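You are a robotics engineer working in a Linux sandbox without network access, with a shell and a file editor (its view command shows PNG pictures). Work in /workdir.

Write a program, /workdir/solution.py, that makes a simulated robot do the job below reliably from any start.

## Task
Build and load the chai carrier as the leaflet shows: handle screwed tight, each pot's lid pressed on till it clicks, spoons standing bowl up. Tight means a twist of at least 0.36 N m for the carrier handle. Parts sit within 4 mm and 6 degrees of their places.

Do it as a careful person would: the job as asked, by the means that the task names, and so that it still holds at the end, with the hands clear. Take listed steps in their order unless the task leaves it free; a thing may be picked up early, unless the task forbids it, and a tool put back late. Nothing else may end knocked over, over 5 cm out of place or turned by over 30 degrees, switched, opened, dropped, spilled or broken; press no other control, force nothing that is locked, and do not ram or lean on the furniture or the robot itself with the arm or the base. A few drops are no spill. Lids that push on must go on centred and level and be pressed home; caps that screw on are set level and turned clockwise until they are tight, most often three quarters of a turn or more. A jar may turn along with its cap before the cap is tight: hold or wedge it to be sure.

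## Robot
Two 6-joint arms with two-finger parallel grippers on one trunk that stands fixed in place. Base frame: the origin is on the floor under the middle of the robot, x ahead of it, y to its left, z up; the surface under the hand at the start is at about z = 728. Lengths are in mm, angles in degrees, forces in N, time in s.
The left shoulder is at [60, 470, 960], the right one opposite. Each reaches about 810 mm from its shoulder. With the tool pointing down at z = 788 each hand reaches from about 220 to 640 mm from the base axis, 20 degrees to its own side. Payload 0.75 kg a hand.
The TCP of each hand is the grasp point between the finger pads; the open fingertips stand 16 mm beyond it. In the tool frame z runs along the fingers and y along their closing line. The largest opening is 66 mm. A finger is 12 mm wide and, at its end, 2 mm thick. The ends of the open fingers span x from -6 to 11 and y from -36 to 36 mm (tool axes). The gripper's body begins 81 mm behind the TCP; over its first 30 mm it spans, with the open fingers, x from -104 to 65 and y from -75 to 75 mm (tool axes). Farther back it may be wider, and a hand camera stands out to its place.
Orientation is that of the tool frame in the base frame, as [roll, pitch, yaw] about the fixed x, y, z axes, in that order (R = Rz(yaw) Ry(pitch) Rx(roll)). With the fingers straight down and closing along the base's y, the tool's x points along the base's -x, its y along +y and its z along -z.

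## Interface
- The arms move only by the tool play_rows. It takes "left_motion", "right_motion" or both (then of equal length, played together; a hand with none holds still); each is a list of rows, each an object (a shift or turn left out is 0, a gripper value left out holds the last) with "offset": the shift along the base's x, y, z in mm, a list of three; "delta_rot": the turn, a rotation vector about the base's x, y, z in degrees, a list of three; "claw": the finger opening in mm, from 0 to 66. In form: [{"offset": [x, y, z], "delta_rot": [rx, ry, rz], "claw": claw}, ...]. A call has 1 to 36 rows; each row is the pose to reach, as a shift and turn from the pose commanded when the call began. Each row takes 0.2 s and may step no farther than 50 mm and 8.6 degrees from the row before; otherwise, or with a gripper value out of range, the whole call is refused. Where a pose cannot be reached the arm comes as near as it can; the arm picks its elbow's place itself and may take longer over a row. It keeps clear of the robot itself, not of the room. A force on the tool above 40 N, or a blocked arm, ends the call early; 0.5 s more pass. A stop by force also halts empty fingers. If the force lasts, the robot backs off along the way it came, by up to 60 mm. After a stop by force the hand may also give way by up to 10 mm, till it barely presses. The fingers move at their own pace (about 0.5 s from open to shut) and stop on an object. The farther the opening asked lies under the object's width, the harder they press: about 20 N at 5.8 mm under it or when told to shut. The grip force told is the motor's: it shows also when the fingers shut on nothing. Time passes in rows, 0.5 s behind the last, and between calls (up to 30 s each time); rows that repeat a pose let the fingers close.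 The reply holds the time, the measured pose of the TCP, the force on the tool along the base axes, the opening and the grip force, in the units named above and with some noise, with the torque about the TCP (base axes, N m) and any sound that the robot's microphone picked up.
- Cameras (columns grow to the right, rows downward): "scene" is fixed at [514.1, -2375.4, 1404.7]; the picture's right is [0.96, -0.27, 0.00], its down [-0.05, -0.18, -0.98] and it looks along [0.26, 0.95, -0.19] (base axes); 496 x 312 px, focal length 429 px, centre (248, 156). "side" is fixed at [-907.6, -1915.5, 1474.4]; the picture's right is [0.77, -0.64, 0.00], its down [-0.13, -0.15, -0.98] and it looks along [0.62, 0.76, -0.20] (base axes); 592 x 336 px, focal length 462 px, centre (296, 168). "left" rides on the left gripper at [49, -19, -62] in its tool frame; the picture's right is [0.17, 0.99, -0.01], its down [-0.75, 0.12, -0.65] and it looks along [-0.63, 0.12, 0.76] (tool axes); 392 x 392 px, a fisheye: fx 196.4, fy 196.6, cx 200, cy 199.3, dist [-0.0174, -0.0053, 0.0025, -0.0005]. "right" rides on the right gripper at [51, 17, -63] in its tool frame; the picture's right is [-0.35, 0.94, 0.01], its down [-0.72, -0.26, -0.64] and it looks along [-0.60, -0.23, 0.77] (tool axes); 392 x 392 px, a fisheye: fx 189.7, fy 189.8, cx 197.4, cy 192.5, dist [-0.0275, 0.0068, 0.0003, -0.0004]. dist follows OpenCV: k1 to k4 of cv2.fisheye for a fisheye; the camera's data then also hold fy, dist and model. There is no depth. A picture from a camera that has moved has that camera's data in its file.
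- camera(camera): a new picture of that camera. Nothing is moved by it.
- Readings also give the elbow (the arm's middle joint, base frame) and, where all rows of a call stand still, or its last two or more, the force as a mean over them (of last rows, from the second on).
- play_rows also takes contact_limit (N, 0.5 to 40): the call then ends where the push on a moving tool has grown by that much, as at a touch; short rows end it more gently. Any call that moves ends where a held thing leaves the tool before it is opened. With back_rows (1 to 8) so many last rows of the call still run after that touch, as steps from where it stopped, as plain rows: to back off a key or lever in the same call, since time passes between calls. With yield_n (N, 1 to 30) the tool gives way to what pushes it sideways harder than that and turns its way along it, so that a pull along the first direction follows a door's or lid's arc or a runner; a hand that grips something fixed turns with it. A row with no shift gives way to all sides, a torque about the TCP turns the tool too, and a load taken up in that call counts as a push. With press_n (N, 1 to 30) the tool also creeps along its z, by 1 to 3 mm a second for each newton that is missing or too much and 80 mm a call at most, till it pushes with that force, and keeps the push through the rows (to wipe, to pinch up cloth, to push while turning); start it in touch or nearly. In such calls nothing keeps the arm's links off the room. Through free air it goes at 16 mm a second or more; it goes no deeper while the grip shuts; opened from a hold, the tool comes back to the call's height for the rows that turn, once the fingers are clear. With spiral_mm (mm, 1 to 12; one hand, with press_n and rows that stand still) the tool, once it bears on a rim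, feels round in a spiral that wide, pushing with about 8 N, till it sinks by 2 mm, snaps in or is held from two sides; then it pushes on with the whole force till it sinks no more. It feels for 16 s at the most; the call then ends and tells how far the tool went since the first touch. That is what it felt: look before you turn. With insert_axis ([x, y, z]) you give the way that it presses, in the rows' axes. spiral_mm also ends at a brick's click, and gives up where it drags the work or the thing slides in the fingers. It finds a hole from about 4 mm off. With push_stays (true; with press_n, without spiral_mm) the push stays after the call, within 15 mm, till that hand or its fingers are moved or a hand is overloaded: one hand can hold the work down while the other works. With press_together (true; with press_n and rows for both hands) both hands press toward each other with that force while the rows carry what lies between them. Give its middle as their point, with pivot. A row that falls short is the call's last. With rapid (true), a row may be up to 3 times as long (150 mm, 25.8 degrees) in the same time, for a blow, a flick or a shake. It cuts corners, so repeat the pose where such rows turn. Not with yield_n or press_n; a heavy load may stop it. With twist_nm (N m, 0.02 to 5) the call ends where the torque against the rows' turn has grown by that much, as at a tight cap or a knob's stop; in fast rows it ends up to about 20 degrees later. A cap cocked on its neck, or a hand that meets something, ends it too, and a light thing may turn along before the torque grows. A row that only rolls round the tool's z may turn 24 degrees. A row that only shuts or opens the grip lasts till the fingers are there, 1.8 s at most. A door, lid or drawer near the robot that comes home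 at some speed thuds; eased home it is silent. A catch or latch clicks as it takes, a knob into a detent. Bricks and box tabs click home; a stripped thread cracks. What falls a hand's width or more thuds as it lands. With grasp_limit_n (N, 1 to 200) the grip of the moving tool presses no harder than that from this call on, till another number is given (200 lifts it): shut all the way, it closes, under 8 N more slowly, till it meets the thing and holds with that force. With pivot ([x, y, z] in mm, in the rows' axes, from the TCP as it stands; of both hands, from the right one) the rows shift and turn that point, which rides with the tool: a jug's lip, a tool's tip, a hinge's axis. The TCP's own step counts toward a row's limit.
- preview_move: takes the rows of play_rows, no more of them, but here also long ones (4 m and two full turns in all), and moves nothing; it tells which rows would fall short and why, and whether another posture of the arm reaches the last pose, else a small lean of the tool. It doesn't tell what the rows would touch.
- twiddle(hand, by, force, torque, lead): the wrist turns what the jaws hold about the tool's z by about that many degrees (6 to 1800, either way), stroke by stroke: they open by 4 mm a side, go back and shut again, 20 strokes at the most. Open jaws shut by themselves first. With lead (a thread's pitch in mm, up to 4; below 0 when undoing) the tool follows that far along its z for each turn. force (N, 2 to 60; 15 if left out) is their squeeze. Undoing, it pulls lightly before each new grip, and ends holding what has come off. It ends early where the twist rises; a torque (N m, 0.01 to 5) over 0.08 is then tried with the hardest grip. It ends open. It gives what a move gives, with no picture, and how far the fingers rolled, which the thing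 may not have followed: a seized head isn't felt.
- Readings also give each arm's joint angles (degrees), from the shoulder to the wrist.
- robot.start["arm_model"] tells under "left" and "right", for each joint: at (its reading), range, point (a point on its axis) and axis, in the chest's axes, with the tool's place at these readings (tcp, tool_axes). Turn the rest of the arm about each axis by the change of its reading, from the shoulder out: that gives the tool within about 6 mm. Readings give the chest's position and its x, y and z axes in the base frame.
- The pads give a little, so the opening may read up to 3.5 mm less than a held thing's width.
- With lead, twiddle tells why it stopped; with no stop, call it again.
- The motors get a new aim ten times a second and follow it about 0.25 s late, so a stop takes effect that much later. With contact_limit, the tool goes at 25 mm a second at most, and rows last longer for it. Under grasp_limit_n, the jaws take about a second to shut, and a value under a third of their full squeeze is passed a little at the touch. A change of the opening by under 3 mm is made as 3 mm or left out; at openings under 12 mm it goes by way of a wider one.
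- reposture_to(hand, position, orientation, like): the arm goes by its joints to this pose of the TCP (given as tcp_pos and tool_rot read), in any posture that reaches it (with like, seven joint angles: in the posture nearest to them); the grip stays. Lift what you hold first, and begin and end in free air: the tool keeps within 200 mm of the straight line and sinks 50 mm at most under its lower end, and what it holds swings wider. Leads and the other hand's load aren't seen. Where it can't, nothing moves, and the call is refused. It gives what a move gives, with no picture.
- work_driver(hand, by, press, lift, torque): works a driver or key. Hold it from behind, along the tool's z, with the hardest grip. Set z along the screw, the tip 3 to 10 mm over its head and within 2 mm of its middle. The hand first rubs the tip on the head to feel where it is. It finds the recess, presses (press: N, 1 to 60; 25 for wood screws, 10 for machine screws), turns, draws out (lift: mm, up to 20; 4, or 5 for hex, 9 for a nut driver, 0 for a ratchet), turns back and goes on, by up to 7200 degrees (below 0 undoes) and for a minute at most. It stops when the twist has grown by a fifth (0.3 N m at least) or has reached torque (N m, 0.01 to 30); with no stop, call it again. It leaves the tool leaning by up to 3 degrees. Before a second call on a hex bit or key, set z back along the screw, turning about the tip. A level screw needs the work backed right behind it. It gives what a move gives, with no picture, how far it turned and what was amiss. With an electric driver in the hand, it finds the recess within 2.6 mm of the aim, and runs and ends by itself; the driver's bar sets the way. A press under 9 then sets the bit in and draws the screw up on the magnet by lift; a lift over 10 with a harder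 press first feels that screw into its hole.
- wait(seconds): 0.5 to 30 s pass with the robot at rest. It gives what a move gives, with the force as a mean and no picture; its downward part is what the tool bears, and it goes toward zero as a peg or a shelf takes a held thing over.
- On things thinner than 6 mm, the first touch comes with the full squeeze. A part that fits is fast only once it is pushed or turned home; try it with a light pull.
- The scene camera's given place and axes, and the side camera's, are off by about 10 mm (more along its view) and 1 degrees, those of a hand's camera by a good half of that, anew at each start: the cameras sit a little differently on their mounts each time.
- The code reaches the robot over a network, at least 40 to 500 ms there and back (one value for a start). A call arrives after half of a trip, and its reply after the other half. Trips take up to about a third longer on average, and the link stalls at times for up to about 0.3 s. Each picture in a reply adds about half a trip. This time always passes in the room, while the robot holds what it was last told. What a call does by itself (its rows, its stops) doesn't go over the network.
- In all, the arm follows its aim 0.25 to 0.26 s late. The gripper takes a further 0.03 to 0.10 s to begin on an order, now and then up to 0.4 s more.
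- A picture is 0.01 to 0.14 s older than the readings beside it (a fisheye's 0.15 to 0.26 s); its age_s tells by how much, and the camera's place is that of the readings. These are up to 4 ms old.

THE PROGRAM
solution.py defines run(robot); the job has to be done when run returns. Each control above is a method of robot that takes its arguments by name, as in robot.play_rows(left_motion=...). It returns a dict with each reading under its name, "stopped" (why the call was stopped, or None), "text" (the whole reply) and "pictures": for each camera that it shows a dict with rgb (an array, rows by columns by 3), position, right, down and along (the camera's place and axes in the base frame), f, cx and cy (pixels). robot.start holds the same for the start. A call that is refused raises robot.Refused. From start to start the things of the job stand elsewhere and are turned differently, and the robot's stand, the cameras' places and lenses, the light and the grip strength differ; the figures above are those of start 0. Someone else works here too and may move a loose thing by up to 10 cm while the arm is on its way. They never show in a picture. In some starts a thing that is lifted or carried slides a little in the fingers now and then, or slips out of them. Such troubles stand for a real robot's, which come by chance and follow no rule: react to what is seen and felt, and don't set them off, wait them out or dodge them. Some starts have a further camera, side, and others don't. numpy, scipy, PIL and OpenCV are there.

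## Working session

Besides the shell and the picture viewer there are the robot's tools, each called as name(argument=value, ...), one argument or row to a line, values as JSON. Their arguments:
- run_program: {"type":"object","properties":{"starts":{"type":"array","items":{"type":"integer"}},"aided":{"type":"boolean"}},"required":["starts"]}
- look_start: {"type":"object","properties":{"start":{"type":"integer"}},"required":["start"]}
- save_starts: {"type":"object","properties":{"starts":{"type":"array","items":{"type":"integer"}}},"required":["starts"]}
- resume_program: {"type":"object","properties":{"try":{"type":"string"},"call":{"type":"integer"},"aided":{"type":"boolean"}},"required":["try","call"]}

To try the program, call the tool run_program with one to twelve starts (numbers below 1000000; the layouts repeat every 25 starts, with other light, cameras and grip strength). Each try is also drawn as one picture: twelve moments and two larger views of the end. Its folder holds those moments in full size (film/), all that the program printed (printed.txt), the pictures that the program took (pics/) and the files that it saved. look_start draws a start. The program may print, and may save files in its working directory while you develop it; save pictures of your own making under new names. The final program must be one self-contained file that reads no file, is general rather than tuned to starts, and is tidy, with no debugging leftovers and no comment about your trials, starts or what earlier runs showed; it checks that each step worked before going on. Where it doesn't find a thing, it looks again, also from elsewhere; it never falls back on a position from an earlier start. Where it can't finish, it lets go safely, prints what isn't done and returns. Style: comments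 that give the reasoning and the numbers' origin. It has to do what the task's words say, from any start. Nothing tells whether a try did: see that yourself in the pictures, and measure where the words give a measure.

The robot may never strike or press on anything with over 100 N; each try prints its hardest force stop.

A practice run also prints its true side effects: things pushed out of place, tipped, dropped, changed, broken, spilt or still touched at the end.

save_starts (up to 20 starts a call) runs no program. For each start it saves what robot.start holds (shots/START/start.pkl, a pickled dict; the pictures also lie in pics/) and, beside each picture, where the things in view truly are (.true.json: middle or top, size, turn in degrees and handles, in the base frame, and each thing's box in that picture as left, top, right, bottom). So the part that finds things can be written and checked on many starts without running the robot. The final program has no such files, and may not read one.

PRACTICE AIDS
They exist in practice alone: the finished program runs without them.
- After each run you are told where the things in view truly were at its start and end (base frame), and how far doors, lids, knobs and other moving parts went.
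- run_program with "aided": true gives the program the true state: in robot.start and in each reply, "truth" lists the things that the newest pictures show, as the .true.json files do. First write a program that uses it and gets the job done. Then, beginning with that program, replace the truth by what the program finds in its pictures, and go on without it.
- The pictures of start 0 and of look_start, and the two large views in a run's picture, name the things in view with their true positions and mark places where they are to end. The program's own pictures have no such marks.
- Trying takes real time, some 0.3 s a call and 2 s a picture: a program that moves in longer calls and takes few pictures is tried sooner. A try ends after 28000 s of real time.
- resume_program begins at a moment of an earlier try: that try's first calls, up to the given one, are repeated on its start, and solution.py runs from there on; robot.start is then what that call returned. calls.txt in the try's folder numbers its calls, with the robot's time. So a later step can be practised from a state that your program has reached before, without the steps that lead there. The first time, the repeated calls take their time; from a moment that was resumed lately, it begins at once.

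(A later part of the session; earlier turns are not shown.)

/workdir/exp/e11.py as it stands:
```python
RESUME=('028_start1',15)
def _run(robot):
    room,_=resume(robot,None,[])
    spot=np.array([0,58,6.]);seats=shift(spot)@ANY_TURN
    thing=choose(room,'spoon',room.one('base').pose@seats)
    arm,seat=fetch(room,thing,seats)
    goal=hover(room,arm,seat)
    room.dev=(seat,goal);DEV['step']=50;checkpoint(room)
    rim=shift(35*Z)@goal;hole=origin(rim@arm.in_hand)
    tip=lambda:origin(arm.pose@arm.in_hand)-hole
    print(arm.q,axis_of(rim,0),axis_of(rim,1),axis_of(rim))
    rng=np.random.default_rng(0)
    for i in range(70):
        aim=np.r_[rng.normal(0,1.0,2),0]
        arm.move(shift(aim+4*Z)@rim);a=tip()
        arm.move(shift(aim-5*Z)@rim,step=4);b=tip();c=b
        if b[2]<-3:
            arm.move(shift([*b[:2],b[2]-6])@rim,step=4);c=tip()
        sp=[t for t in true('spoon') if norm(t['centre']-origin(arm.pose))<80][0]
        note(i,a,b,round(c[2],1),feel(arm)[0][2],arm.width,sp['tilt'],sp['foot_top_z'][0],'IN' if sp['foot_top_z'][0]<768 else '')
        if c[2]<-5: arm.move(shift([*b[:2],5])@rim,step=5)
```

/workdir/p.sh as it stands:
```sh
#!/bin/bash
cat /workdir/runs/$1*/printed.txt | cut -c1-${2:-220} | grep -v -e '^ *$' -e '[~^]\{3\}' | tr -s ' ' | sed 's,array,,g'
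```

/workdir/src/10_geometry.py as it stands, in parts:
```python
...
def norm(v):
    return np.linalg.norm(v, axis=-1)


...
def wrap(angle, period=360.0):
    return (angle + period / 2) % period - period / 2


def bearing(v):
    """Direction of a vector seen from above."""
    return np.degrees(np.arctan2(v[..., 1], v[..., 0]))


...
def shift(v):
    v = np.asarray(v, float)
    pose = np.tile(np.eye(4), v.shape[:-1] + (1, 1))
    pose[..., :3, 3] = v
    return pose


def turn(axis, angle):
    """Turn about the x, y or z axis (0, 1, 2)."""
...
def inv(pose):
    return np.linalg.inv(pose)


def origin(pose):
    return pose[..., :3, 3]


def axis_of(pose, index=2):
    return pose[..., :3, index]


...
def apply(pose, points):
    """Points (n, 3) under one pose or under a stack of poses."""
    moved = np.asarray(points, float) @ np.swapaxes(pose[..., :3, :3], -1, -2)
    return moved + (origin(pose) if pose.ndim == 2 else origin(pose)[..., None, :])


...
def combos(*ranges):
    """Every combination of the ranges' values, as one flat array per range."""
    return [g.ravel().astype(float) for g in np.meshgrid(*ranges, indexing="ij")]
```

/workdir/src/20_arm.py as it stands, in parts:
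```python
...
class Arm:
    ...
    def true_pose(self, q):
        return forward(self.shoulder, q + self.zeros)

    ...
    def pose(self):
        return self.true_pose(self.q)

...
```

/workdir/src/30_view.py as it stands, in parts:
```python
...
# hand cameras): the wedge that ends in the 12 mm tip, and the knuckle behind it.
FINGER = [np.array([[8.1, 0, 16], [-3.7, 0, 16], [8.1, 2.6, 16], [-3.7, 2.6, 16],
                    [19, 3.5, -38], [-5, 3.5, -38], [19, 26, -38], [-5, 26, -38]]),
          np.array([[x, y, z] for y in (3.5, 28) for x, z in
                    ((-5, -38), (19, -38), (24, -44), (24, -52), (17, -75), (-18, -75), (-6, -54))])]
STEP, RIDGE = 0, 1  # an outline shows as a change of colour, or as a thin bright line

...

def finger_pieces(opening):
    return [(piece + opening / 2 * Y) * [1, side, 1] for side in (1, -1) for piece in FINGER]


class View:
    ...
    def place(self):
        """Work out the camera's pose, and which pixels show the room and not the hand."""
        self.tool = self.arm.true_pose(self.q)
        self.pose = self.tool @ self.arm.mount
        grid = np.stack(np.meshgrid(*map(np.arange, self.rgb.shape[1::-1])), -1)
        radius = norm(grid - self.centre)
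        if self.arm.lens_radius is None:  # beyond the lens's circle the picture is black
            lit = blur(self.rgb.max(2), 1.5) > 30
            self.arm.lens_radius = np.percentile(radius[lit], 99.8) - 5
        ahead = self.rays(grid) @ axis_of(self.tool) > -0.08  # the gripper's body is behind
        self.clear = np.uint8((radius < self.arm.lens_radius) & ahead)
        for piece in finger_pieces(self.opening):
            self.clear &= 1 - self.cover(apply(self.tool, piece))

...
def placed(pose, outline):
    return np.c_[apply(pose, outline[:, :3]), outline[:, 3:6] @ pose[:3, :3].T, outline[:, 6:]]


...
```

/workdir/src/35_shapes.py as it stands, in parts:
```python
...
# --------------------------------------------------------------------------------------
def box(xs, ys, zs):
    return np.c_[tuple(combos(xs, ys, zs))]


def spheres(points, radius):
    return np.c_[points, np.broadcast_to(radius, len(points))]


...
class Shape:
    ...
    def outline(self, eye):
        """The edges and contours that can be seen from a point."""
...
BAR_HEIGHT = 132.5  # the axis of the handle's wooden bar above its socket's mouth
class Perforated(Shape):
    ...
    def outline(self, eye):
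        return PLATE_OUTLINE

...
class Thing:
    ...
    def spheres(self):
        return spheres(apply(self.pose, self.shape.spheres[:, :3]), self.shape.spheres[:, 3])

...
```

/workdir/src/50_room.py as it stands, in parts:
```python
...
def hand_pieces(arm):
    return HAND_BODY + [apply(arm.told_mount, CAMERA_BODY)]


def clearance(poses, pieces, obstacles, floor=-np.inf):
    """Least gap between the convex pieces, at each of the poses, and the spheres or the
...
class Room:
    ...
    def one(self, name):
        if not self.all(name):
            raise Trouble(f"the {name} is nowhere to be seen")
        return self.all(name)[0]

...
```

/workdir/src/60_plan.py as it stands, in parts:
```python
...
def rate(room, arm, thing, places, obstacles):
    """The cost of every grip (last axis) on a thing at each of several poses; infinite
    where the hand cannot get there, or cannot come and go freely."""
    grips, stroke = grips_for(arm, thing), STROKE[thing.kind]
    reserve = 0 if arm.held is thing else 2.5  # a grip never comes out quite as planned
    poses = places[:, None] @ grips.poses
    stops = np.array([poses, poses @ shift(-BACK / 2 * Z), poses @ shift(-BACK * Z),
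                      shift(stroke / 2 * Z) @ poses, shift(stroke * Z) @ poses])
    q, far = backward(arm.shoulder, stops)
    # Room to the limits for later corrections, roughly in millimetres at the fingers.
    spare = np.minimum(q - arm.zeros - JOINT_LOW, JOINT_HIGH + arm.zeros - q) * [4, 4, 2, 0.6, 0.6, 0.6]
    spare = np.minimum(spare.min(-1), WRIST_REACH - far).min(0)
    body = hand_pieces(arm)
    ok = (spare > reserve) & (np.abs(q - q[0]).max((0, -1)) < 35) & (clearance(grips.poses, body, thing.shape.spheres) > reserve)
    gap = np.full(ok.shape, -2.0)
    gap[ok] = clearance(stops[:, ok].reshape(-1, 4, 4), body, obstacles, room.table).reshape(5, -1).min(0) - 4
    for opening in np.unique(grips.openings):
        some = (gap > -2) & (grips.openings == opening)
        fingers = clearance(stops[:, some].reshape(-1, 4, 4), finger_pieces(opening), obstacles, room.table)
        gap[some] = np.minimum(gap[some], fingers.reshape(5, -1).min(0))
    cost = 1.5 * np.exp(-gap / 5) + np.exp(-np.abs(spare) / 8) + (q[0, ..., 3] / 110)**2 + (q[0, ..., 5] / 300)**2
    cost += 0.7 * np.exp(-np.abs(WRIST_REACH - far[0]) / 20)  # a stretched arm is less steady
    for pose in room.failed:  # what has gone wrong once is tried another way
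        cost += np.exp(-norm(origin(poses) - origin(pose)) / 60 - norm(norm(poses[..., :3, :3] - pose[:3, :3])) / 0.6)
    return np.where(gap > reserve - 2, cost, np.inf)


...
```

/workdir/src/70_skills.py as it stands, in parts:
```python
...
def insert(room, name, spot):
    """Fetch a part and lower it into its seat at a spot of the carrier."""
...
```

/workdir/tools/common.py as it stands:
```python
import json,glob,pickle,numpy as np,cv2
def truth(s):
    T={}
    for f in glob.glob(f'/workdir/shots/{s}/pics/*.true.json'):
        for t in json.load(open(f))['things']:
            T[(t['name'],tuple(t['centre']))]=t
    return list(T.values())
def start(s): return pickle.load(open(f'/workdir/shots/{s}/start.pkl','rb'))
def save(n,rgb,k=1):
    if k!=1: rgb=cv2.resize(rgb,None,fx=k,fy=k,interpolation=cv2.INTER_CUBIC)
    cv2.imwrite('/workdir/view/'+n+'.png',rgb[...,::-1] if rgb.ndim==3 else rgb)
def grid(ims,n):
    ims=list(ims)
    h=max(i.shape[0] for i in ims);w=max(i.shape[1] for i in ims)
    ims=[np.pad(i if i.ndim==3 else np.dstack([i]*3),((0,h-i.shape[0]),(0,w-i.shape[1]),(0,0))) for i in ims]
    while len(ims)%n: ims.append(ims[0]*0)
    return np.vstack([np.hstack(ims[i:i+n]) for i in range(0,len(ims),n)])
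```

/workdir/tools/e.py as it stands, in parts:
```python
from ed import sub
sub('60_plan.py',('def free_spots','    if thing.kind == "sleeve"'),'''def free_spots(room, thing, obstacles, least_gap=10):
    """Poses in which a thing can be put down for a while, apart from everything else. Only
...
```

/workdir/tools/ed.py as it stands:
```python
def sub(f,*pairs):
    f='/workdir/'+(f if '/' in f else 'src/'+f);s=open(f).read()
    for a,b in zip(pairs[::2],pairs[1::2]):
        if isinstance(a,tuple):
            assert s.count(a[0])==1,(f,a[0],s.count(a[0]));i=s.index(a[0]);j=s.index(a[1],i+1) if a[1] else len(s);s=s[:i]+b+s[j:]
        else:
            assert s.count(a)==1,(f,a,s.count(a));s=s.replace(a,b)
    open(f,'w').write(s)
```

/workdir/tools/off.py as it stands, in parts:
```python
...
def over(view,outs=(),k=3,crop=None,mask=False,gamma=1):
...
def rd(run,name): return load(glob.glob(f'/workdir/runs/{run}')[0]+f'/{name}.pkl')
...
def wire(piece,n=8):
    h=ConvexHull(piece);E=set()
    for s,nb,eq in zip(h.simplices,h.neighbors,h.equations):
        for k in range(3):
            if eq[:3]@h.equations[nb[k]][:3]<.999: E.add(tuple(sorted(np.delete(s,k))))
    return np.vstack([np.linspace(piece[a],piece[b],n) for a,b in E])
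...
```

```bash
cd /workdir && python3 - <<'E'
import sys; sys.path.insert(0,'tools')
from off import *
R=[r for r in rd('034*','rec') if r[0]=='follow']
L={l[0]:l for l in rd('034*','log')}
for r in R[:50]:
    side,q0,path,q,aim,sense,known,st,held=r[3]
    rep=L[r[1]][3]
    print(r[1],len(path),'ask',(path[-1]-q0)[[0,1,2,4]],'err',(q-path[-1])[[0,1,2,4]],'q-aim',(q-aim)[[0,1,2,4]],sense[[0,1,2,4]],known,rep['right_wrist_force'])
print([ (k,l[1]) for k,l in L.items() if l[1]!='play_rows'])
E
```

```text
653 11 ask [-28.55  -8.9    9.36  13.85] err [ 0.12 -0.27 -0.29  0.36] q-aim [ 0.28  1.64 -0.52 -0.03] [-1. -1.  1.  1.] True [11.1, 3.3, -3.8]
655 2 ask [ 0.21  1.42  1.49 -2.8 ] err [ 0.23 -0.16 -0.26  0.17] q-aim [ 0.1  -0.07 -0.48  0.27] [ 1.  1.  1. -1.] True [2.9, -0.3, 5.1]
656 1 ask [-0.23  0.16  0.26 -0.17] err [ 0.14 -0.17  0.17 -0.21] q-aim [ 0.3  -0.16 -0.19 -0.02] [-1.  1.  1. -1.] True [3.3, 1.4, 5.8]
657 5 ask [ 1.07  3.97  3.03 -6.81] err [-0.13 -0.09  0.26 -0.08] q-aim [-0.15 -0.13 -0.01 -0.  ] [ 1.  1.  1. -1.] True [2.7, 0.7, 5.9]
658 1 ask [ 0.13  0.09 -0.26  0.08] err [-0.08  0.31 -0.24 -0.16] q-aim [-0.1   0.27  0.61 -0.08] [ 1.  1. -1. -1.] True [-8.6, -2.2, 0.2]
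659 1 ask [ 0.08 -0.31  0.24  0.16] err [-0.15 -0.23  0.05  0.25] q-aim [-0.21  1.81 -0.22 -0.14] [ 1. -1.  1.  1.] True [10.5, 3.4, -2.3]
661 6 ask [ 0.   -7.09 -4.07 10.86] err [-0.07 -0.12  0.23 -0.26] q-aim [-0.26  1.61  0.96 -0.52] [ 1. -1. -1.  1.] True [-1.6, -0.5, -8.0]
664 26 ask [ 32.25  45.09 -74.11  16.84] err [-0.03  0.21  0.11 -0.11] q-aim [-0.13  0.47 -0.05  0.03] [ 1.  1.  1. -1.] True [5.4, 4.3, 4.7]
666 1 ask [ 0.12  0.21  2.54 -3.21] err [-0.33 -0.09  0.95 -0.5 ] q-aim [-0.42  0.17  0.79 -0.36] [ 1.  1.  1. -1.] True [10.6, 6.6, 6.3]
667 2 ask [ 0.33  0.44  0.11 -0.89] err [-0.36 -0.54  0.24  0.15] q-aim [-0.45 -0.27  0.08  0.29] [ 1.  1.  1. -1.] True [-2.3, -5.6, 7.9]
668 1 ask [ 0.34  0.36 -1.62  1.39] err [-0.31  0.23  0.15 -0.04] q-aim [-0.4   0.49  0.9  -0.3 ] [ 1.  1. -1.  1.] True [-17.0, -16.9, -2.6]
669 2 ask [ 0.31  0.12  0.92 -1.35] err [-0.36 -0.54  0.34 -0.27] q-aim [-0.45 -0.27  0.18 -0.14] [ 1.  1.  1. -1.] True [16.0, 12.7, 14.0]
670 1 ask [ 0.47 -0.01 -1.03  1.46] err [-0.44 -0.    1.02 -1.29] q-aim [-0.52 -0.29  1.77 -1.55] [ 1.  1. -1.  1.] True [-4.2, -8.5, 1.9]
671 2 ask [ 0.43  0.36  0.04 -0.09] err [-0.45 -0.22 -0.57  1.17] q-aim [-0.54  0.04  1.24 -0.48] [ 1.  1. -1.  1.] True [9.2, 5.3, 5.2]
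672 1 ask [ 0.36  0.41 -1.52  0.71] err [-0.2  -0.26  0.83 -0.23] q-aim [-0.29  0.01  1.58 -0.49] [ 1.  1. -1.  1.] True [-16.8, -19.3, -3.7]
673 2 ask [ 0.2   0.6   0.26 -1.16] err [-0.32 -0.77  0.76 -0.2 ] q-aim [-0.41 -0.5   0.59 -0.06] [ 1.  1.  1. -1.] True [-7.6, -10.7, 6.6]
674 1 ask [ 0.31 -0.51 -0.07  0.78] err [-0.36  0.16  0.06  0.36] q-aim [-0.45  3.    0.59  0.09] [ 1. -1.  1.  1.] True [-1.5, -2.3, -8.3]
675 2 ask [ 0.36  0.2   0.98 -1.73] err [-0.41 -0.82  0.9  -0.26] q-aim [-0.5  -0.56  0.74 -0.12] [ 1.  1.  1. -1.] True [11.6, 9.5, 16.3]
676 1 ask [ 0.5   0.77 -2.52  1.88] err [-0.37 -0.47  1.41 -0.73] q-aim [-0.46 -0.21  2.16 -0.99] [ 1.  1. -1.  1.] True [-16.7, -18.2, -2.2]
677 2 ask [ 0.37  0.83 -0.35 -0.65] err [-0.43 -0.47  0.15  0.35] q-aim [-0.52 -0.2   0.9   0.48] [ 1.  1. -1. -1.] True [-11.9, -15.2, 6.4]
678 1 ask [ 0.54 -0.32 -0.41  0.64] err [-0.41  0.1  -0.15  0.15] q-aim [-0.49  2.93  0.6  -0.11] [ 1. -1. -1.  1.] True [2.5, 0.1, -5.5]
679 3 ask [ 0.4   0.27  1.19 -1.53] err [-0.57 -0.35  0.   -0.09] q-aim [-0.66 -0.09 -0.16  0.04] [ 1.  1.  1. -1.] True [13.1, 8.3, 14.7]
680 1 ask [ 0.46  0.1  -1.27  1.6 ] err [-0.42  0.13  0.72 -0.37] q-aim [-0.51  0.4   1.46 -0.63] [ 1.  1. -1.  1.] True [-14.8, -18.2, -2.5]
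681 2 ask [ 0.42  0.23  0.33 -1.01] err [-0.41 -0.41  0.12  0.4 ] q-aim [-0.5  -0.15 -0.04  0.54] [ 1.  1.  1. -1.] True [11.8, 7.3, 14.8]
682 1 ask [ 0.39  0.29 -1.63  1.19] err [-0.39 -0.34  1.7  -1.21] q-aim [-0.48 -0.07  2.45 -1.47] [ 1.  1. -1.  1.] True [-2.6, -6.0, 2.9]
683 2 ask [ 0.39  0.69 -0.64 -0.17] err [-0.4  -0.74  0.76  0.14] q-aim [-0.49 -0.47  1.5   0.27] [ 1.  1. -1. -1.] True [-0.9, -4.8, 6.9]
684 1 ask [ 0.43  0.9  -2.79  1.69] err [-0.41 -0.25  1.37 -0.53] q-aim [-0.5   0.01  2.12 -0.79] [ 1.  1. -1.  1.] True [-16.6, -20.2, -4.5]
685 2 ask [ 0.41  0.6  -0.29 -0.86] err [-0.33 -0.43  0.17 -0.13] q-aim [-0.42 -0.17  0.92  0.01] [ 1.  1. -1. -1.] True [-15.4, -16.8, 3.7]
686 1 ask [ 0.4   0.04 -1.16  1.46] err [-0.32  0.2   0.13  0.05] q-aim [-0.41  0.47  0.87 -0.21] [ 1.  1. -1.  1.] True [-17.2, -18.9, -2.7]
687 2 ask [ 0.32  0.14  0.95 -1.44] err [-0.42 -0.21 -0.19  0.13] q-aim [-0.51  0.06 -0.35  0.26] [ 1.  1.  1. -1.] True [15.4, 11.8, 14.7]
688 1 ask [ 0.39 -0.48 -0.23  0.97] err [-0.26 -0.67  0.51 -0.02] q-aim [-0.34  2.17  1.26 -0.29] [ 1. -1. -1.  1.] True [17.7, 16.7, -0.3]
689 4 ask [ 0.25  1.02  0.55 -1.36] err [-0.39 -0.58  0.42  0.43] q-aim [-0.48 -0.31  0.26  0.56] [ 1.  1.  1. -1.] True [-9.3, -13.1, 6.1]
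690 1 ask [ 0.26  0.51 -2.03  1.24] err [-0.32  0.72 -0.37  0.75] q-aim [-0.41  0.99  0.38  0.49] [ 1.  1. -1.  1.] True [-6.6, -9.7, -1.1]
691 2 ask [ 0.32 -0.37  1.44 -2.14] err [-0.23 -0.31 -0.05 -0.11] q-aim [-0.32  2.55 -0.21  0.03] [ 1. -1.  1. -1.] True [19.9, 17.4, 1.0]
692 1 ask [ 0.28 -0.63  0.09  0.98] err [-0.21  0.04  0.1  -0.2 ] q-aim [-0.3   2.87 -0.06 -0.47] [ 1. -1.  1.  1.] True [15.3, 13.8, -2.4]
693 3 ask [ 0.21  0.33  0.95 -1.17] err [-0.35 -0.4   0.16  0.12] q-aim [-0.44 -0.14  0.    0.25] [ 1.  1.  1. -1.] True [6.6, 4.2, 10.8]
694 1 ask [ 0.42  0.36 -1.81  1.52] err [-0.36  0.36 -0.12  0.4 ] q-aim [-0.45  0.63  0.63  0.13] [ 1.  1. -1.  1.] True [-16.7, -18.3, -2.8]
695 2 ask [ 0.36 -0.01  1.19 -1.78] err [-0.45 -0.01 -0.51  0.26] q-aim [-0.53  0.6  -0.68  0.39] [ 1.  1.  1. -1.] True [13.6, 11.5, 11.8]
696 1 ask [ 0.46 -0.56 -0.14  0.93] err [-0.23  0.47 -0.91  0.66] q-aim [-0.32  3.31 -0.16  0.4 ] [ 1. -1. -1.  1.] True [-1.9, -3.0, -6.6]
697 3 ask [ 0.23 -0.11  1.96 -2.04] err [-0.2  -0.8  -0.03 -0.11] q-aim [-0.29  2.04 -0.19  0.02] [ 1. -1.  1. -1.] True [19.7, 17.0, 3.5]
698 1 ask [ 0.2   0.8  -1.69  1.8 ] err [-0.23 -0.19  0.17  0.21] q-aim [-0.32  0.07  0.92 -0.05] [ 1.  1. -1.  1.] True [-17.5, -17.2, -2.3]
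699 3 ask [ 0.23  0.54  0.9  -1.6 ] err [-0.49 -0.36  0.15 -0.03] q-aim [-0.58 -0.09 -0.01  0.11] [ 1.  1.  1. -1.] True [14.8, 9.8, 13.7]
700 1 ask [ 0.45  0.05 -1.3   1.46] err [-0.16  0.59 -0.69  0.61] q-aim [-0.25  0.86  0.06  0.35] [ 1.  1. -1.  1.] True [-18.1, -17.7, -2.7]
701 2 ask [ 0.16 -0.24  1.76 -2.  ] err [-0.28 -0.22 -0.5   0.49] q-aim [-0.37  2.63 -0.66  0.63] [ 1. -1.  1. -1.] True [19.5, 17.8, 1.6]
702 1 ask [ 0.31 -0.43 -0.    0.63] err [-0.29 -0.15  0.59 -0.09] q-aim [-0.38  2.7  -0.08 -0.36] [ 1. -1.  1.  1.] True [19.4, 17.3, -1.1]
703 3 ask [ 0.29  0.5   0.47 -1.29] err [-0.3  -0.24 -0.26  0.54] q-aim [-0.38  0.02 -0.42  0.68] [ 1.  1.  1. -1.] True [5.6, 0.5, 9.1]
704 1 ask [ 0.31  0.57 -2.1   1.43] err [-0.31 -0.02  0.94 -0.16] q-aim [-0.4   0.25  1.69 -0.43] [ 1.  1. -1.  1.] True [-17.8, -22.2, -4.1]
705 2 ask [ 0.31  0.36  0.15 -1.23] err [-0.28 -0.36  0.2  -0.52] q-aim [-0.37 -0.09  0.04 -0.38] [ 1.  1.  1. -1.] True [15.1, 11.7, 15.1]
706 1 ask [ 0.44 -0.43 -0.44  1.49] err [-0.36 -0.11  0.5  -0.63] q-aim [-0.45  2.73  1.25 -0.89] [ 1. -1. -1.  1.] True [2.8, 1.1, -6.3]
707 3 ask [ 0.36  0.46  0.57 -0.76] err [-0.56 -0.53  0.53 -0.76] q-aim [-0.64 -0.27  0.37 -0.62] [ 1.  1.  1. -1.] True [16.6, 12.9, 13.9]
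[(654, 'camera'), (662, 'camera'), (665, 'camera')]
```

View /workdir/runs/034_start1/film.png

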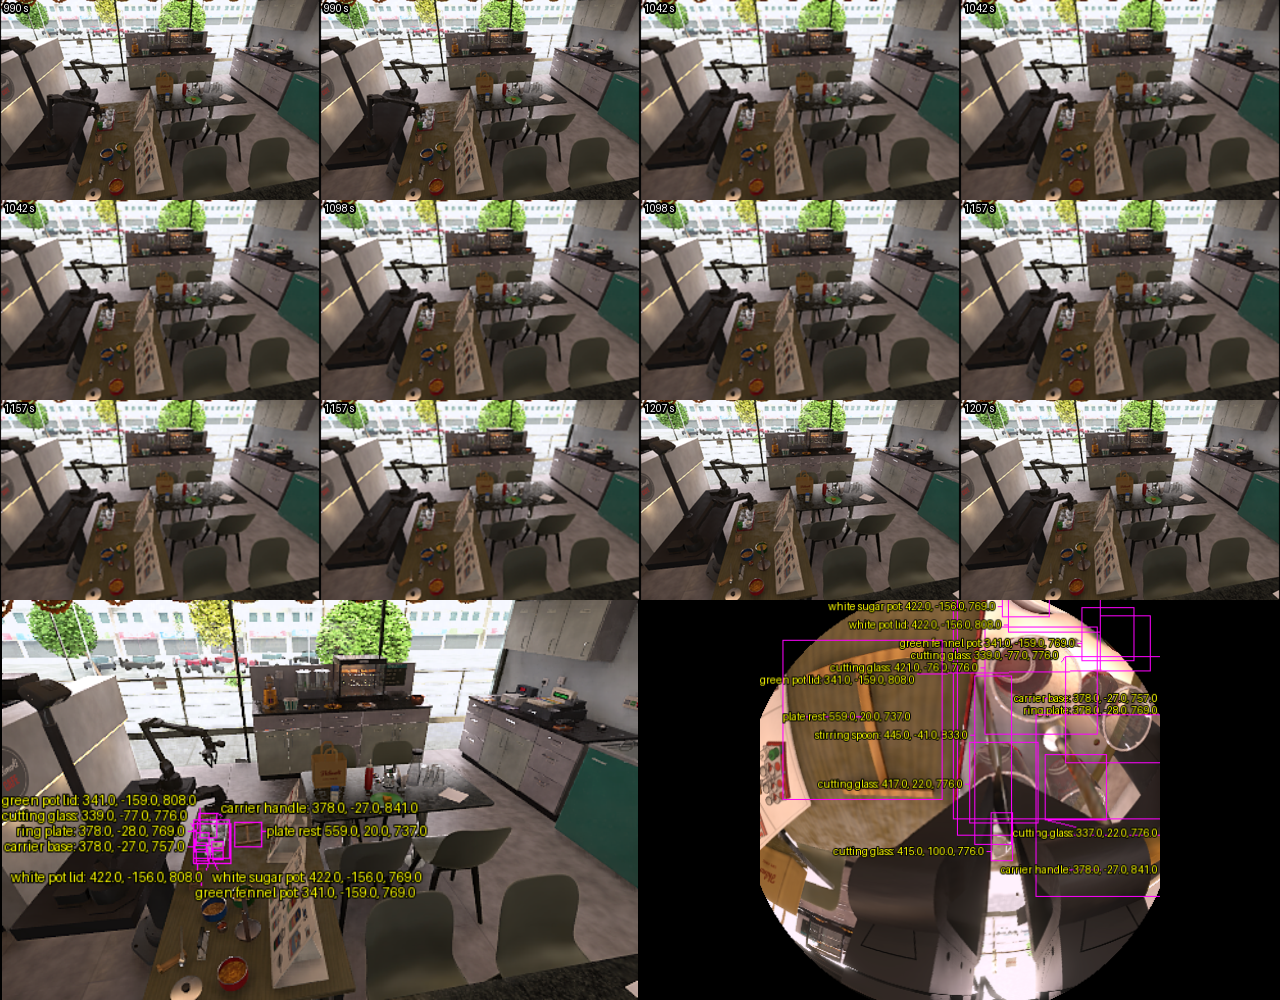

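```bash
cd /workdir && python3 - <<'E'
import sys; sys.path.insert(0,'tools')
from off import *
n,room=rd('034*','ck_50');arm=room.arms[1];seat,goal=room.dev
h=room.one('handle');print('handle',origin(h.pose),bearing(axis_of(h.pose,0)))
L=rd('034*','log');print([t for t in L[20][3]['truth'] if 'handle' in t['name']])
for z in (0,15,35,45,57):
    P=(shift(z*Z)@goal)[None]
    print(z,origin(P[0]),[round(clearance(P,[p],h.spheres())[0],1) for p in finger_pieces(4.3)+hand_pieces(arm)])
P=shift(35*Z)@goal
print('bar in tool',apply(inv(P)@h.pose,[[-40,0,BAR_HEIGHT],[0,0,BAR_HEIGHT],[40,0,BAR_HEIGHT]]))
V=rd('034*','views');v=V[-1]
im=over(v,[placed(h.pose,h.shape.outline(apply(inv(h.pose),v.eye)))]+[np.vstack([apply(v.tool,wire(p)) for p in finger_pieces(4.3)])],k=3,gamma=.6)
cv2.imwrite('view/a.png',im[...,::-1])
E
```

```text
handle [378.29 -31.67 769.11] -172.73347444501795
[{'name': 'carrier handle', 'centre': [380.0, -29.0, 841.0], 'size': [80.0, 26.0, 142.0], 'yaw': -168.0, 'tilt': 0, 'foot_top_z': [770.0, 912.0]}]
0 [437.16 -29.89 844.83] [np.float64(11.6), np.float64(4.5), np.float64(22.2), np.float64(21.2), np.float64(15.2), np.float64(30.0), np.float64(27.2), np.float64(30.0)]
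15 [437.16 -29.89 859.83] [np.float64(7.1), np.float64(6.2), np.float64(20.7), np.float64(21.0), np.float64(29.8), np.float64(30.0), np.float64(30.0), np.float64(30.0)]
35 [437.16 -29.89 879.83] [np.float64(3.1), np.float64(11.8), np.float64(19.2), np.float64(20.9), np.float64(30.0), np.float64(30.0), np.float64(30.0), np.float64(30.0)]
45 [437.16 -29.89 889.83] [np.float64(1.8), np.float64(21.0), np.float64(18.5), np.float64(22.3), np.float64(30.0), np.float64(30.0), np.float64(30.0), np.float64(30.0)]
57 [437.16 -29.89 901.83] [np.float64(3.9), np.float64(30.0), np.float64(17.6), np.float64(30.0), np.float64(30.0), np.float64(30.0), np.float64(30.0), np.float64(30.0)]
bar in tool [[-14.58  16.98 -18.79]
 [-23.74  55.83 -16.22]
 [-32.89  94.69 -13.65]]
```

View /workdir/view/a.png

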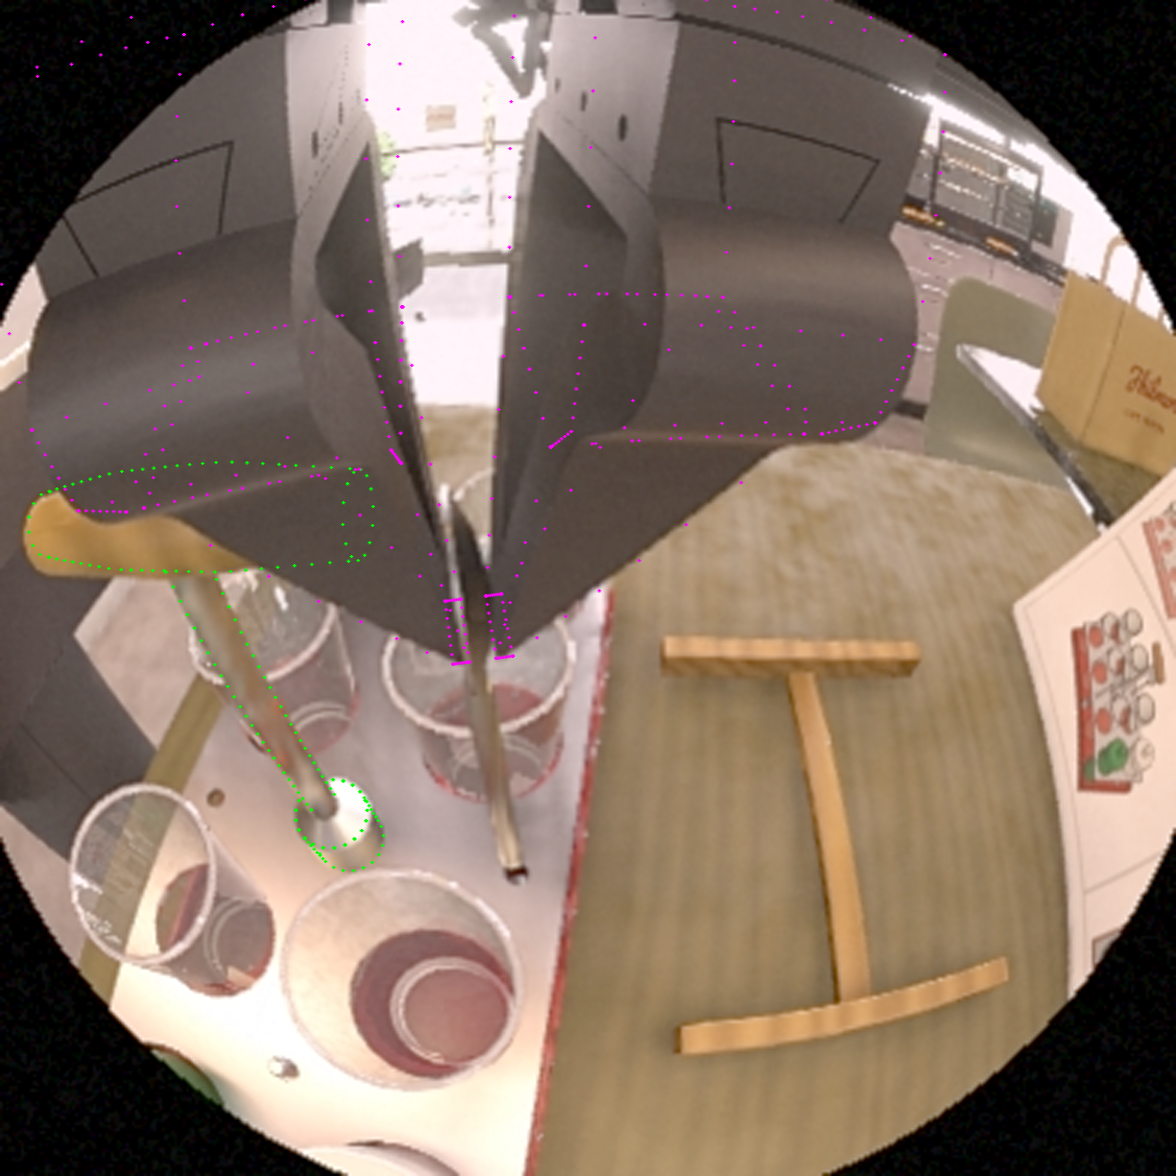

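```bash
cd /workdir && python3 - <<'E'
import sys; sys.path.insert(0,'tools')
from off import *
n,room=rd('034*','ck_50');arm=room.arms[1];seat,goal=room.dev
h=room.one('handle');h.pose=h.pose@turn(2,4.7)
for run in ('034*','029*','030*','032*'):
    R=[r for r in rd(run,'rec') if r[0]=='follow' and r[3][0]=='right']
    P=arm.true_pose(np.array([r[3][3] for r in R]));P=P[norm(origin(P)-origin(goal)-35*Z)<25]
    f=finger_pieces(4.3)
    print(run,len(P));print(' two',clearance(P,f,h.spheres())[:24].round(1));print(' hull',clearance(P,[np.vstack(f[:2]),np.vstack(f[2:])],h.spheres())[:24].round(1))
for run in ('028*','034*','032*'):
    last=None
    for l in rd(run,'log'):
        T={t['name']:t for t in l[3].get('truth',[])}
        if 'carrier handle' in T and 'ring plate' in T and T['carrier handle']['centre'][2]==841:
            y=wrap(T['carrier handle']['yaw']-T['ring plate']['yaw'])
            if y!=last: print((l[0],y),end=' ')
            last=y
    print()
E
```

```text
034* 177
 two [ 4.  11.  11.   9.2  9.7  9.6 10.4  8.5  9.7 10.3 11.4 10.4 11.   8.3 10.9 11.1 11.1 11.1 11.  10.7  9.1  8.4  9.1  6.8]
 hull [4.7 6.8 7.1 6.3 6.6 6.4 6.6 5.6 6.4 6.1 6.6 6.  6.8 5.2 6.9 6.3 6.2 6.2 6.1 6.3 6.1 5.5 6.3 5. ]
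029* 48
 two [10.8 13.5 10.4  9.7  8.6 12.2 11.9  4.3  5.2  9.9  9.2 11.5  8.8 10.7 11.7  6.3  6.1 12.  13.3  9.  12.  13.3 13.6  6.9]
 hull [7.6 9.1 6.3 5.7 6.5 7.8 6.9 4.2 4.8 5.7 5.5 7.1 5.9 6.  6.7 8.  6.5 8.7 8.9 7.3 7.7 8.4 9.1 7.7]
030* 29
 two [ 8.3 13.2 12.4 12.  12.4 12.4 12.  12.9 13.  13.8 15.4 15.6  8.9  5.9 12.6 11.1 11.1 10.4 10.3 12.2 20.5  8.1  6.2 13.4]
 hull [ 7.4 11.5 10.7 10.2 10.5 10.5 10.  10.7 10.8 11.6 13.3 13.5  7.8  7.3 10.7  9.4  9.4  8.8  8.7  9.9 18.   9.6  5.3 11.4]
032* 123
 two [ 8.3 11.8 10.6 10.6  7.5  7.7 11.2 11.2 11.4 11.4 11.7 11.5  4.9  4.6 10.1 10.2  9.   8.8 11.1 11.5 11.2 11.1 11.3 12.3]
 hull [9.2 7.3 5.9 5.9 5.3 5.1 6.2 6.1 6.3 6.3 6.6 6.3 5.2 4.9 6.2 6.6 6.  5.5 5.9 6.4 6.  5.8 6.  7. ]
(565, 101.0) 
(652, 101.0) (705, 102.0) (799, 103.0) (825, 104.0) 
(652, 101.0) (682, 102.0) (718, 103.0) (864, 104.0) (866, 105.0) (894, 107.0) (1149, 106.0) (1151, 107.0) 
```

```bash
cd /workdir && python3 - <<'E'
import sys; sys.path.insert(0,'tools')
from off import *
n,room=rd('034*','ck_50');arm=room.arms[1];seat,goal=room.dev
h=room.one('handle');h0=h.pose.copy()
print(origin(room.one('plate').pose),bearing(axis_of(room.one('plate').pose,0)), h.seat)
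for run in ('034*','032*','029*'):
    L={l[0]:l[3] for l in rd(run,'log')};out=[]
    for r in rd(run,'rec'):
        if r[0]!='follow' or r[3][0]!='right': continue
        side,q0,path,q,aim,sense,*_=r[3];P=arm.true_pose(q)
        if norm(origin(P)-origin(goal)-35*Z)>35: continue
        T={t['name']:t for t in L[r[1]]['truth']}
        yaw=T['carrier handle']['yaw'] if 'carrier handle' in T else -168
        H=shift(origin(h0))@turn(2,yaw)
        out.append(np.r_[r[1],apply(inv(P)@H,[-40,0,BAR_HEIGHT]),(inv(P)@H)[:3,0],(q-aim)[0]])
    out=np.array(out);c=out[(out[:,-1]<-.36)&(out[:,0]<720)];print(run);print(c[np.argsort(c[:,3])][::max(1,len(c)//9)])
E
```

```text
[378.21 -32.3  769.11] 90.82913559555308 [[ 0.11  0.99  0.   -0.63]
 [-0.99  0.11  0.    0.09]
 [ 0.    0.    1.   41.  ]
 [ 0.    0.    0.    1.  ]]
034*
[[705.   -20.14  20.35 -20.13  -0.13   0.99   0.03  -0.37]
 [687.   -20.76  19.55 -19.5   -0.14   0.99   0.04  -0.51]
 [719.   -20.71  19.21 -19.11  -0.13   0.99   0.03  -0.36]
 [681.   -22.73  16.02 -18.75  -0.14   0.99   0.04  -0.5 ]
 [679.   -22.56  17.67 -18.71  -0.15   0.99   0.04  -0.66]
 [677.   -22.65  17.29 -18.51  -0.14   0.99   0.04  -0.52]
 [680.   -22.76  15.61 -18.17  -0.15   0.99   0.05  -0.51]
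 [666.   -22.61  16.78 -17.49  -0.15   0.99   0.05  -0.42]
 [694.   -20.85  16.75 -16.39  -0.14   0.99   0.05  -0.45]
 [674.   -21.83  15.42 -15.05  -0.15   0.99   0.05  -0.45]]
032*
[[708.   -23.07  14.4  -21.9   -0.29   0.95   0.11  -0.39]
 [686.   -23.29  14.72 -21.06  -0.29   0.95   0.12  -0.42]
 [682.   -23.09  14.33 -20.48  -0.3    0.95   0.12  -0.38]
 [673.   -23.07  14.37 -20.15  -0.31   0.95   0.11  -0.38]
 [672.   -22.76  13.95 -20.05  -0.31   0.94   0.11  -0.48]
 [669.   -22.61  14.61 -19.73  -0.31   0.94   0.1   -0.45]
 [670.   -22.55  14.71 -19.72  -0.31   0.94   0.11  -0.39]
 [662.   -19.18  14.57   2.37  -0.31   0.95   0.09  -0.4 ]]
029*
[[696.   -22.94  13.1  -20.18  -0.29   0.95   0.11  -0.57]
 [669.   -23.2   14.31 -19.03  -0.3    0.94   0.13  -0.49]
 [701.   -21.92  15.49 -17.59  -0.28   0.95   0.13  -0.46]
 [702.   -21.92  14.88 -17.4   -0.28   0.95   0.13  -0.5 ]
 [691.   -22.09  11.72 -17.35  -0.31   0.94   0.12  -0.42]
 [703.   -21.04  15.5  -16.33  -0.29   0.95   0.12  -0.49]
 [692.   -20.71  14.6  -15.01  -0.31   0.95   0.1   -0.37]
 [704.   -19.75  15.44 -14.53  -0.29   0.95   0.12  -0.42]
 [664.   -24.63  13.73 -14.3   -0.31   0.94   0.13  -0.43]
 [695.   -19.47  14.39 -12.9   -0.3    0.95   0.11  -0.47]]
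```

```bash
cd /workdir && python3 - <<'E'
import sys; sys.path.insert(0,'tools')
from ed import sub
sub('35_shapes.py','''def box(xs, ys, zs):
    return np.c_[tuple(combos(xs, ys, zs))]


''','')
sub('10_geometry.py','''indexing="ij")]

''','''indexing="ij")]


def box(xs, ys, zs):
    return np.c_[tuple(combos(xs, ys, zs))]

''')
sub('30_view.py',('FINGER = [','STEP, RIDGE'),'''FINGER_SEEN = [np.vstack([box((8.1, -3.7), (0, 2.6), [16]), box((19, -5), (3.5, 26), [-38])]),
               np.array([[x, y, z] for y in (3.5, 28) for x, z in
                         ((-5, -38), (19, -38), (24, -44), (24, -52), (17, -75), (-18, -75), (-6, -54))])]
# To the touch it is bulkier: its back runs straight from the tip to its slide on the rail.
FINGER_FELT = [np.vstack(FINGER_SEEN + [box((-31, 25), (3.5, 40), [-76])])]
''','''def finger_pieces(opening):
    return [(piece + opening / 2 * Y) * [1, side, 1] for side in (1, -1) for piece in FINGER]''','''def finger_pieces(opening, finger=FINGER_FELT):
    return [(piece + opening / 2 * Y) * [1, side, 1] for side in (1, -1) for piece in finger]''',
'finger_pieces(self.opening)','finger_pieces(self.opening, FINGER_SEEN)')
sub('60_plan.py','''                      shift(stroke / 2 * Z) @ poses, shift(stroke * Z) @ poses])''','''                      *[shift(stroke * part * Z) @ poses for part in (1 / 3, 2 / 3, 1)]])''',
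'room.table).reshape(5, -1)','room.table).reshape(len(stops), -1)','fingers.reshape(5, -1)','fingers.reshape(len(stops), -1)')
sub('exp/e11.py','range(70)','range(36)',"    spot=np","    h=room.one('handle');h.seat=h.seat@turn(2,4.7);h.pose=h.pose@turn(2,4.7)\n    spot=np")
E
grep -n "FINGER\b" src/*.py; ./build.sh exp/e11.py
```

```text
(no output)
```

resume_program(
  try="028_start1",
  call=651,
  aided=true,
)

```text
start 1: the program ran to its end; ended at 1159 s after 133 calls; force stops 0; side effects: chai spoon1 is still touched; picture: runs/035_start1/film.png
truly, at the start (base frame, mm): carrier base middle [566.0, -40.0, 757.0], turned -84.0 degrees; spacer sleeve middle [516.0, -291.0, 746.0], turned -34.0 degrees; ring plate middle [379.0, -43.0, 746.0], turned 92.0 degrees; cutting glass middle [344.0, 206.0, 771.0], turned -131.0 degrees; cutting glass middle [715.0, -369.0, 771.0], turned -26.0 degrees; cutting glass middle [532.0, 194.0, 771.0], turned 2.0 degrees; cutting glass middle [480.0, 296.0, 771.0], turned -136.0 degrees; cutting glass middle [419.0, -254.0, 771.0], turned -137.0 degrees; cutting glass middle [610.0, 317.0, 771.0], turned 9.0 degrees; white sugar pot middle [645.0, 257.0, 764.0], turned -180.0 degrees; green fennel pot middle [300.0, 313.0, 764.0], turned -36.0 degrees; stirring spoon middle [345.0, -321.0, 795.0], turned -37.0 degrees; stirring spoon middle [352.0, -362.0, 795.0], turned -47.0 degrees; carrier handle middle [347.0, -403.0, 740.0], turned 73.0 degrees; white pot lid middle [477.0, -378.0, 742.0], turned -88.0 degrees; green pot lid middle [654.0, -319.0, 742.0], turned 172.0 degrees
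truly, at the end (base frame, mm): carrier base middle [380.0, -28.0, 757.0], turned -89.0 degrees; ring plate middle [380.0, -29.0, 769.0], turned 91.0 degrees; cutting glass middle [339.0, 21.0, 776.0], turned 60.0 degrees; cutting glass middle [422.0, -77.0, 776.0], turned 84.0 degrees; cutting glass middle [419.0, 21.0, 776.0], turned -137.0 degrees; cutting glass middle [417.0, 99.0, 776.0], turned -164.0 degrees; cutting glass middle [341.0, -78.0, 776.0], turned 64.0 degrees; cutting glass middle [338.0, 97.0, 776.0], turned -11.0 degrees; white sugar pot middle [424.0, -157.0, 769.0], turned 118.0 degrees; green fennel pot middle [343.0, -160.0, 769.0], turned 15.0 degrees; stirring spoon middle [346.0, -320.0, 795.0], turned -36.0 degrees; stirring spoon middle [451.0, -39.0, 843.0], turned -60.0 degrees; carrier handle middle [380.0, -28.0, 841.0], turned -168.0 degrees; white pot lid middle [424.0, -157.0, 808.0], turned -51.0 degrees; green pot lid middle [343.0, -160.0, 808.0], turned -97.0 degrees; plate rest middle [559.0, 20.0, 737.0], turned -84.0 degrees
```

```bash
cd /workdir && ./p.sh 035
```

```text
[651/0] PLAN spoon right True 1.87 20.24 21.0 [ -0.2 0. 109.4] [435.9 -32.1 734.2]
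[654/1] seen spoon 1.49 [ 0.7 -0. -0. -0.1 0.7 -6.6]
[656/1] at [0.4 0.2 0.1 0. 0. 0.5]
[657/1] width 4.3 [ 0.2 0. 0.3 -0. -0.1 0.1]
[659/2] hold spoon 0.88 92 [ 0. 1.4 0.1 1.1 -1.4 -0. ] 4.3
[662/3] hold spoon 0.86 86 [-0. -0.4 0. -0.5 -0. -0. ] 4.3
[662/3] carrier 0.85 195 [-0.6 -0.1 0.1 -0.2 -0.2 0. ]
[662/3] CHECKPOINT 50 clock 1007.5
[ 42.6 49.7 44.5 20.5 82.2 -82.3] [ 0.5 -0.8 -0.3] [-0.9 -0.5 0. ] [-0.2 0.3 -0.9]
[664/3] 0 [-0.2 -0.4 3.2] [ 0.8 1.9 -1.6] -1.6 12.1 4.3 3 770.0 
[666/3] 1 [-0.5 -1.6 2.5] [ 1. 0.3 -1.5] -1.5 12.1 4.3 4 770.0 
[668/3] 2 [0.1 0.8 2.9] [ 1.1 2. -1.5] -1.5 6.7 4.3 4 770.0 
[670/3] 3 [ 1. -0.6 2.9] [-0. 2.6 -2.2] -2.2 13.7 4.3 6 769.0 
[672/3] 4 [ 2.1 -0.2 11.3] [-1.8 -2.4 -2.5] -2.5 5.6 4.3 7 769.0 
[674/3] 5 [-2.7 -1.8 3.3] [-0.8 0.5 -2.6] -2.6 8.7 4.3 8 769.0 
[676/3] 6 [-3.2 -1.4 6. ] [-1.6 -1.2 -2.4] -2.4 9.5 4.3 8 769.0 
[678/3] 7 [-2.1 -1.2 1. ] [-0.3 0.3 -2.3] -2.3 6.1 4.3 8 769.0 
[680/3] 8 [1. 2.8 5.7] [ 2.5 -0. -2.6] -2.6 8.1 4.3 8 769.0 
[683/3] 9 [ 1.1 -0.2 2.8] [-0.5 2.8 -3.1] -3.2 13.4 4.3 10 769.0 
[686/3] 10 [1.7 2.2 5. ] [ 1.5 3.5 -3.7] -4.0 3.2 4.3 12 768.0 
[689/3] 11 [ 0.8 -2.8 3.9] [ 0.5 -2.6 -4.1] -5.6 13.0 4.3 15 768.0 
[693/3] 12 [ 2.5 -0.4 3.2] [ 2.2 -1.5 -4.5] -6.5 7.1 4.3 17 767.0 IN
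[697/3] 13 [-5.2 -4.5 -0.7] [-1.9 -0.2 -7.1] -7.7 15.6 4.3 19 767.0 IN
[700/3] 14 [-1.8 -2.7 3.8] [ 4.5 2.4 -0.6] -0.6 -1.8 4.3 20 774.0 
[703/3] 15 [-0.7 -1.4 5.3] [-0.9 -1.9 -6. ] -8.3 9.7 4.3 21 767.0 IN
[707/3] 16 [-1.1 -2.1 4.3] [ 0.5 -0.3 -7.1] -15.2 2.9 4.3 21 760.0 IN
[711/3] 17 [1.9 0.4 4.6] [-0.4 -1.7 -9.4] -17.9 2.9 4.3 22 757.0 IN
[715/3] 18 [-0.9 0.4 3.5] [-2.3 -1.3 -9.6] -14.8 -1.4 4.3 22 761.0 IN
[719/3] 19 [ 1.9 -1.5 1.1] [ -0.5 -0.8 -10.2] -19.5 2.4 4.3 23 756.0 IN
[723/3] 20 [1.8 3.4 9.2] [-1.9 0.4 -7.1] -15.5 4.2 4.3 22 760.0 IN
[727/3] 21 [ 3.6 -1.6 3.5] [ 2. -1.8 -8.7] -20.8 -0.9 4.3 23 755.0 IN
[731/3] 22 [ 0.5 -1.5 3.5] [-0.2 -2.5 -8.7] -15.8 -2.0 4.3 23 760.0 IN
[735/3] 23 [ 2.2 -0.2 2.7] [ 0.4 -1.1 -10.5] -16.9 -1.7 4.3 22 758.0 IN
[739/3] 24 [2.1 0. 2.4] [ 2.6 0.5 -6.8] -18.6 -1.0 4.3 23 757.0 IN
[743/3] 25 [ 0.3 -0.3 4.3] [-0.7 -1.2 -7.1] -14.8 4.0 4.3 22 761.0 IN
[747/3] 26 [ 1.4 -1. 3.6] [ 1. 0.2 -5.7] -16.8 0.4 4.3 23 759.0 IN
[751/3] 27 [-1.4 1.1 2.8] [-3. -0.2 -9.2] -16.1 -2.6 4.3 23 760.0 IN
[755/3] 28 [0.5 1. 2.4] [ 2.1 0.9 -4.7] -18.3 -1.3 4.3 23 758.0 IN
[759/3] 29 [-0.2 -2.7 4. ] [ -2.3 -4.3 -11.2] -16.5 -2.2 4.3 23 759.0 IN
[763/3] 30 [ 1.4 -3.4 3.2] [-1.4 -2.4 -8. ] -16.2 3.8 4.3 23 760.0 IN
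[767/3] 31 [ 1.6 -1.2 3.3] [ 0.7 -3.1 -8. ] -12.1 -0.8 4.3 23 763.0 IN
[771/3] 32 [-0.5 -0.8 5.9] [-1.6 -1.4 -8.4] -19.0 4.5 4.3 23 757.0 IN
[775/3] 33 [1.7 0.9 1.3] [ 1.2 0.5 -7.3] -13.7 -0.5 4.3 23 762.0 IN
[779/3] 34 [ 2.3 -4.7 3. ] [ 0.9 -6.5 -8.8] -16.7 -1.7 4.3 23 759.0 IN
[783/3] 35 [ 2.6 -0.6 2.8] [ 1.6 -1.3 -6.5] -16.8 3.7 4.3 23 759.0 IN
real 233 cpu 2
```

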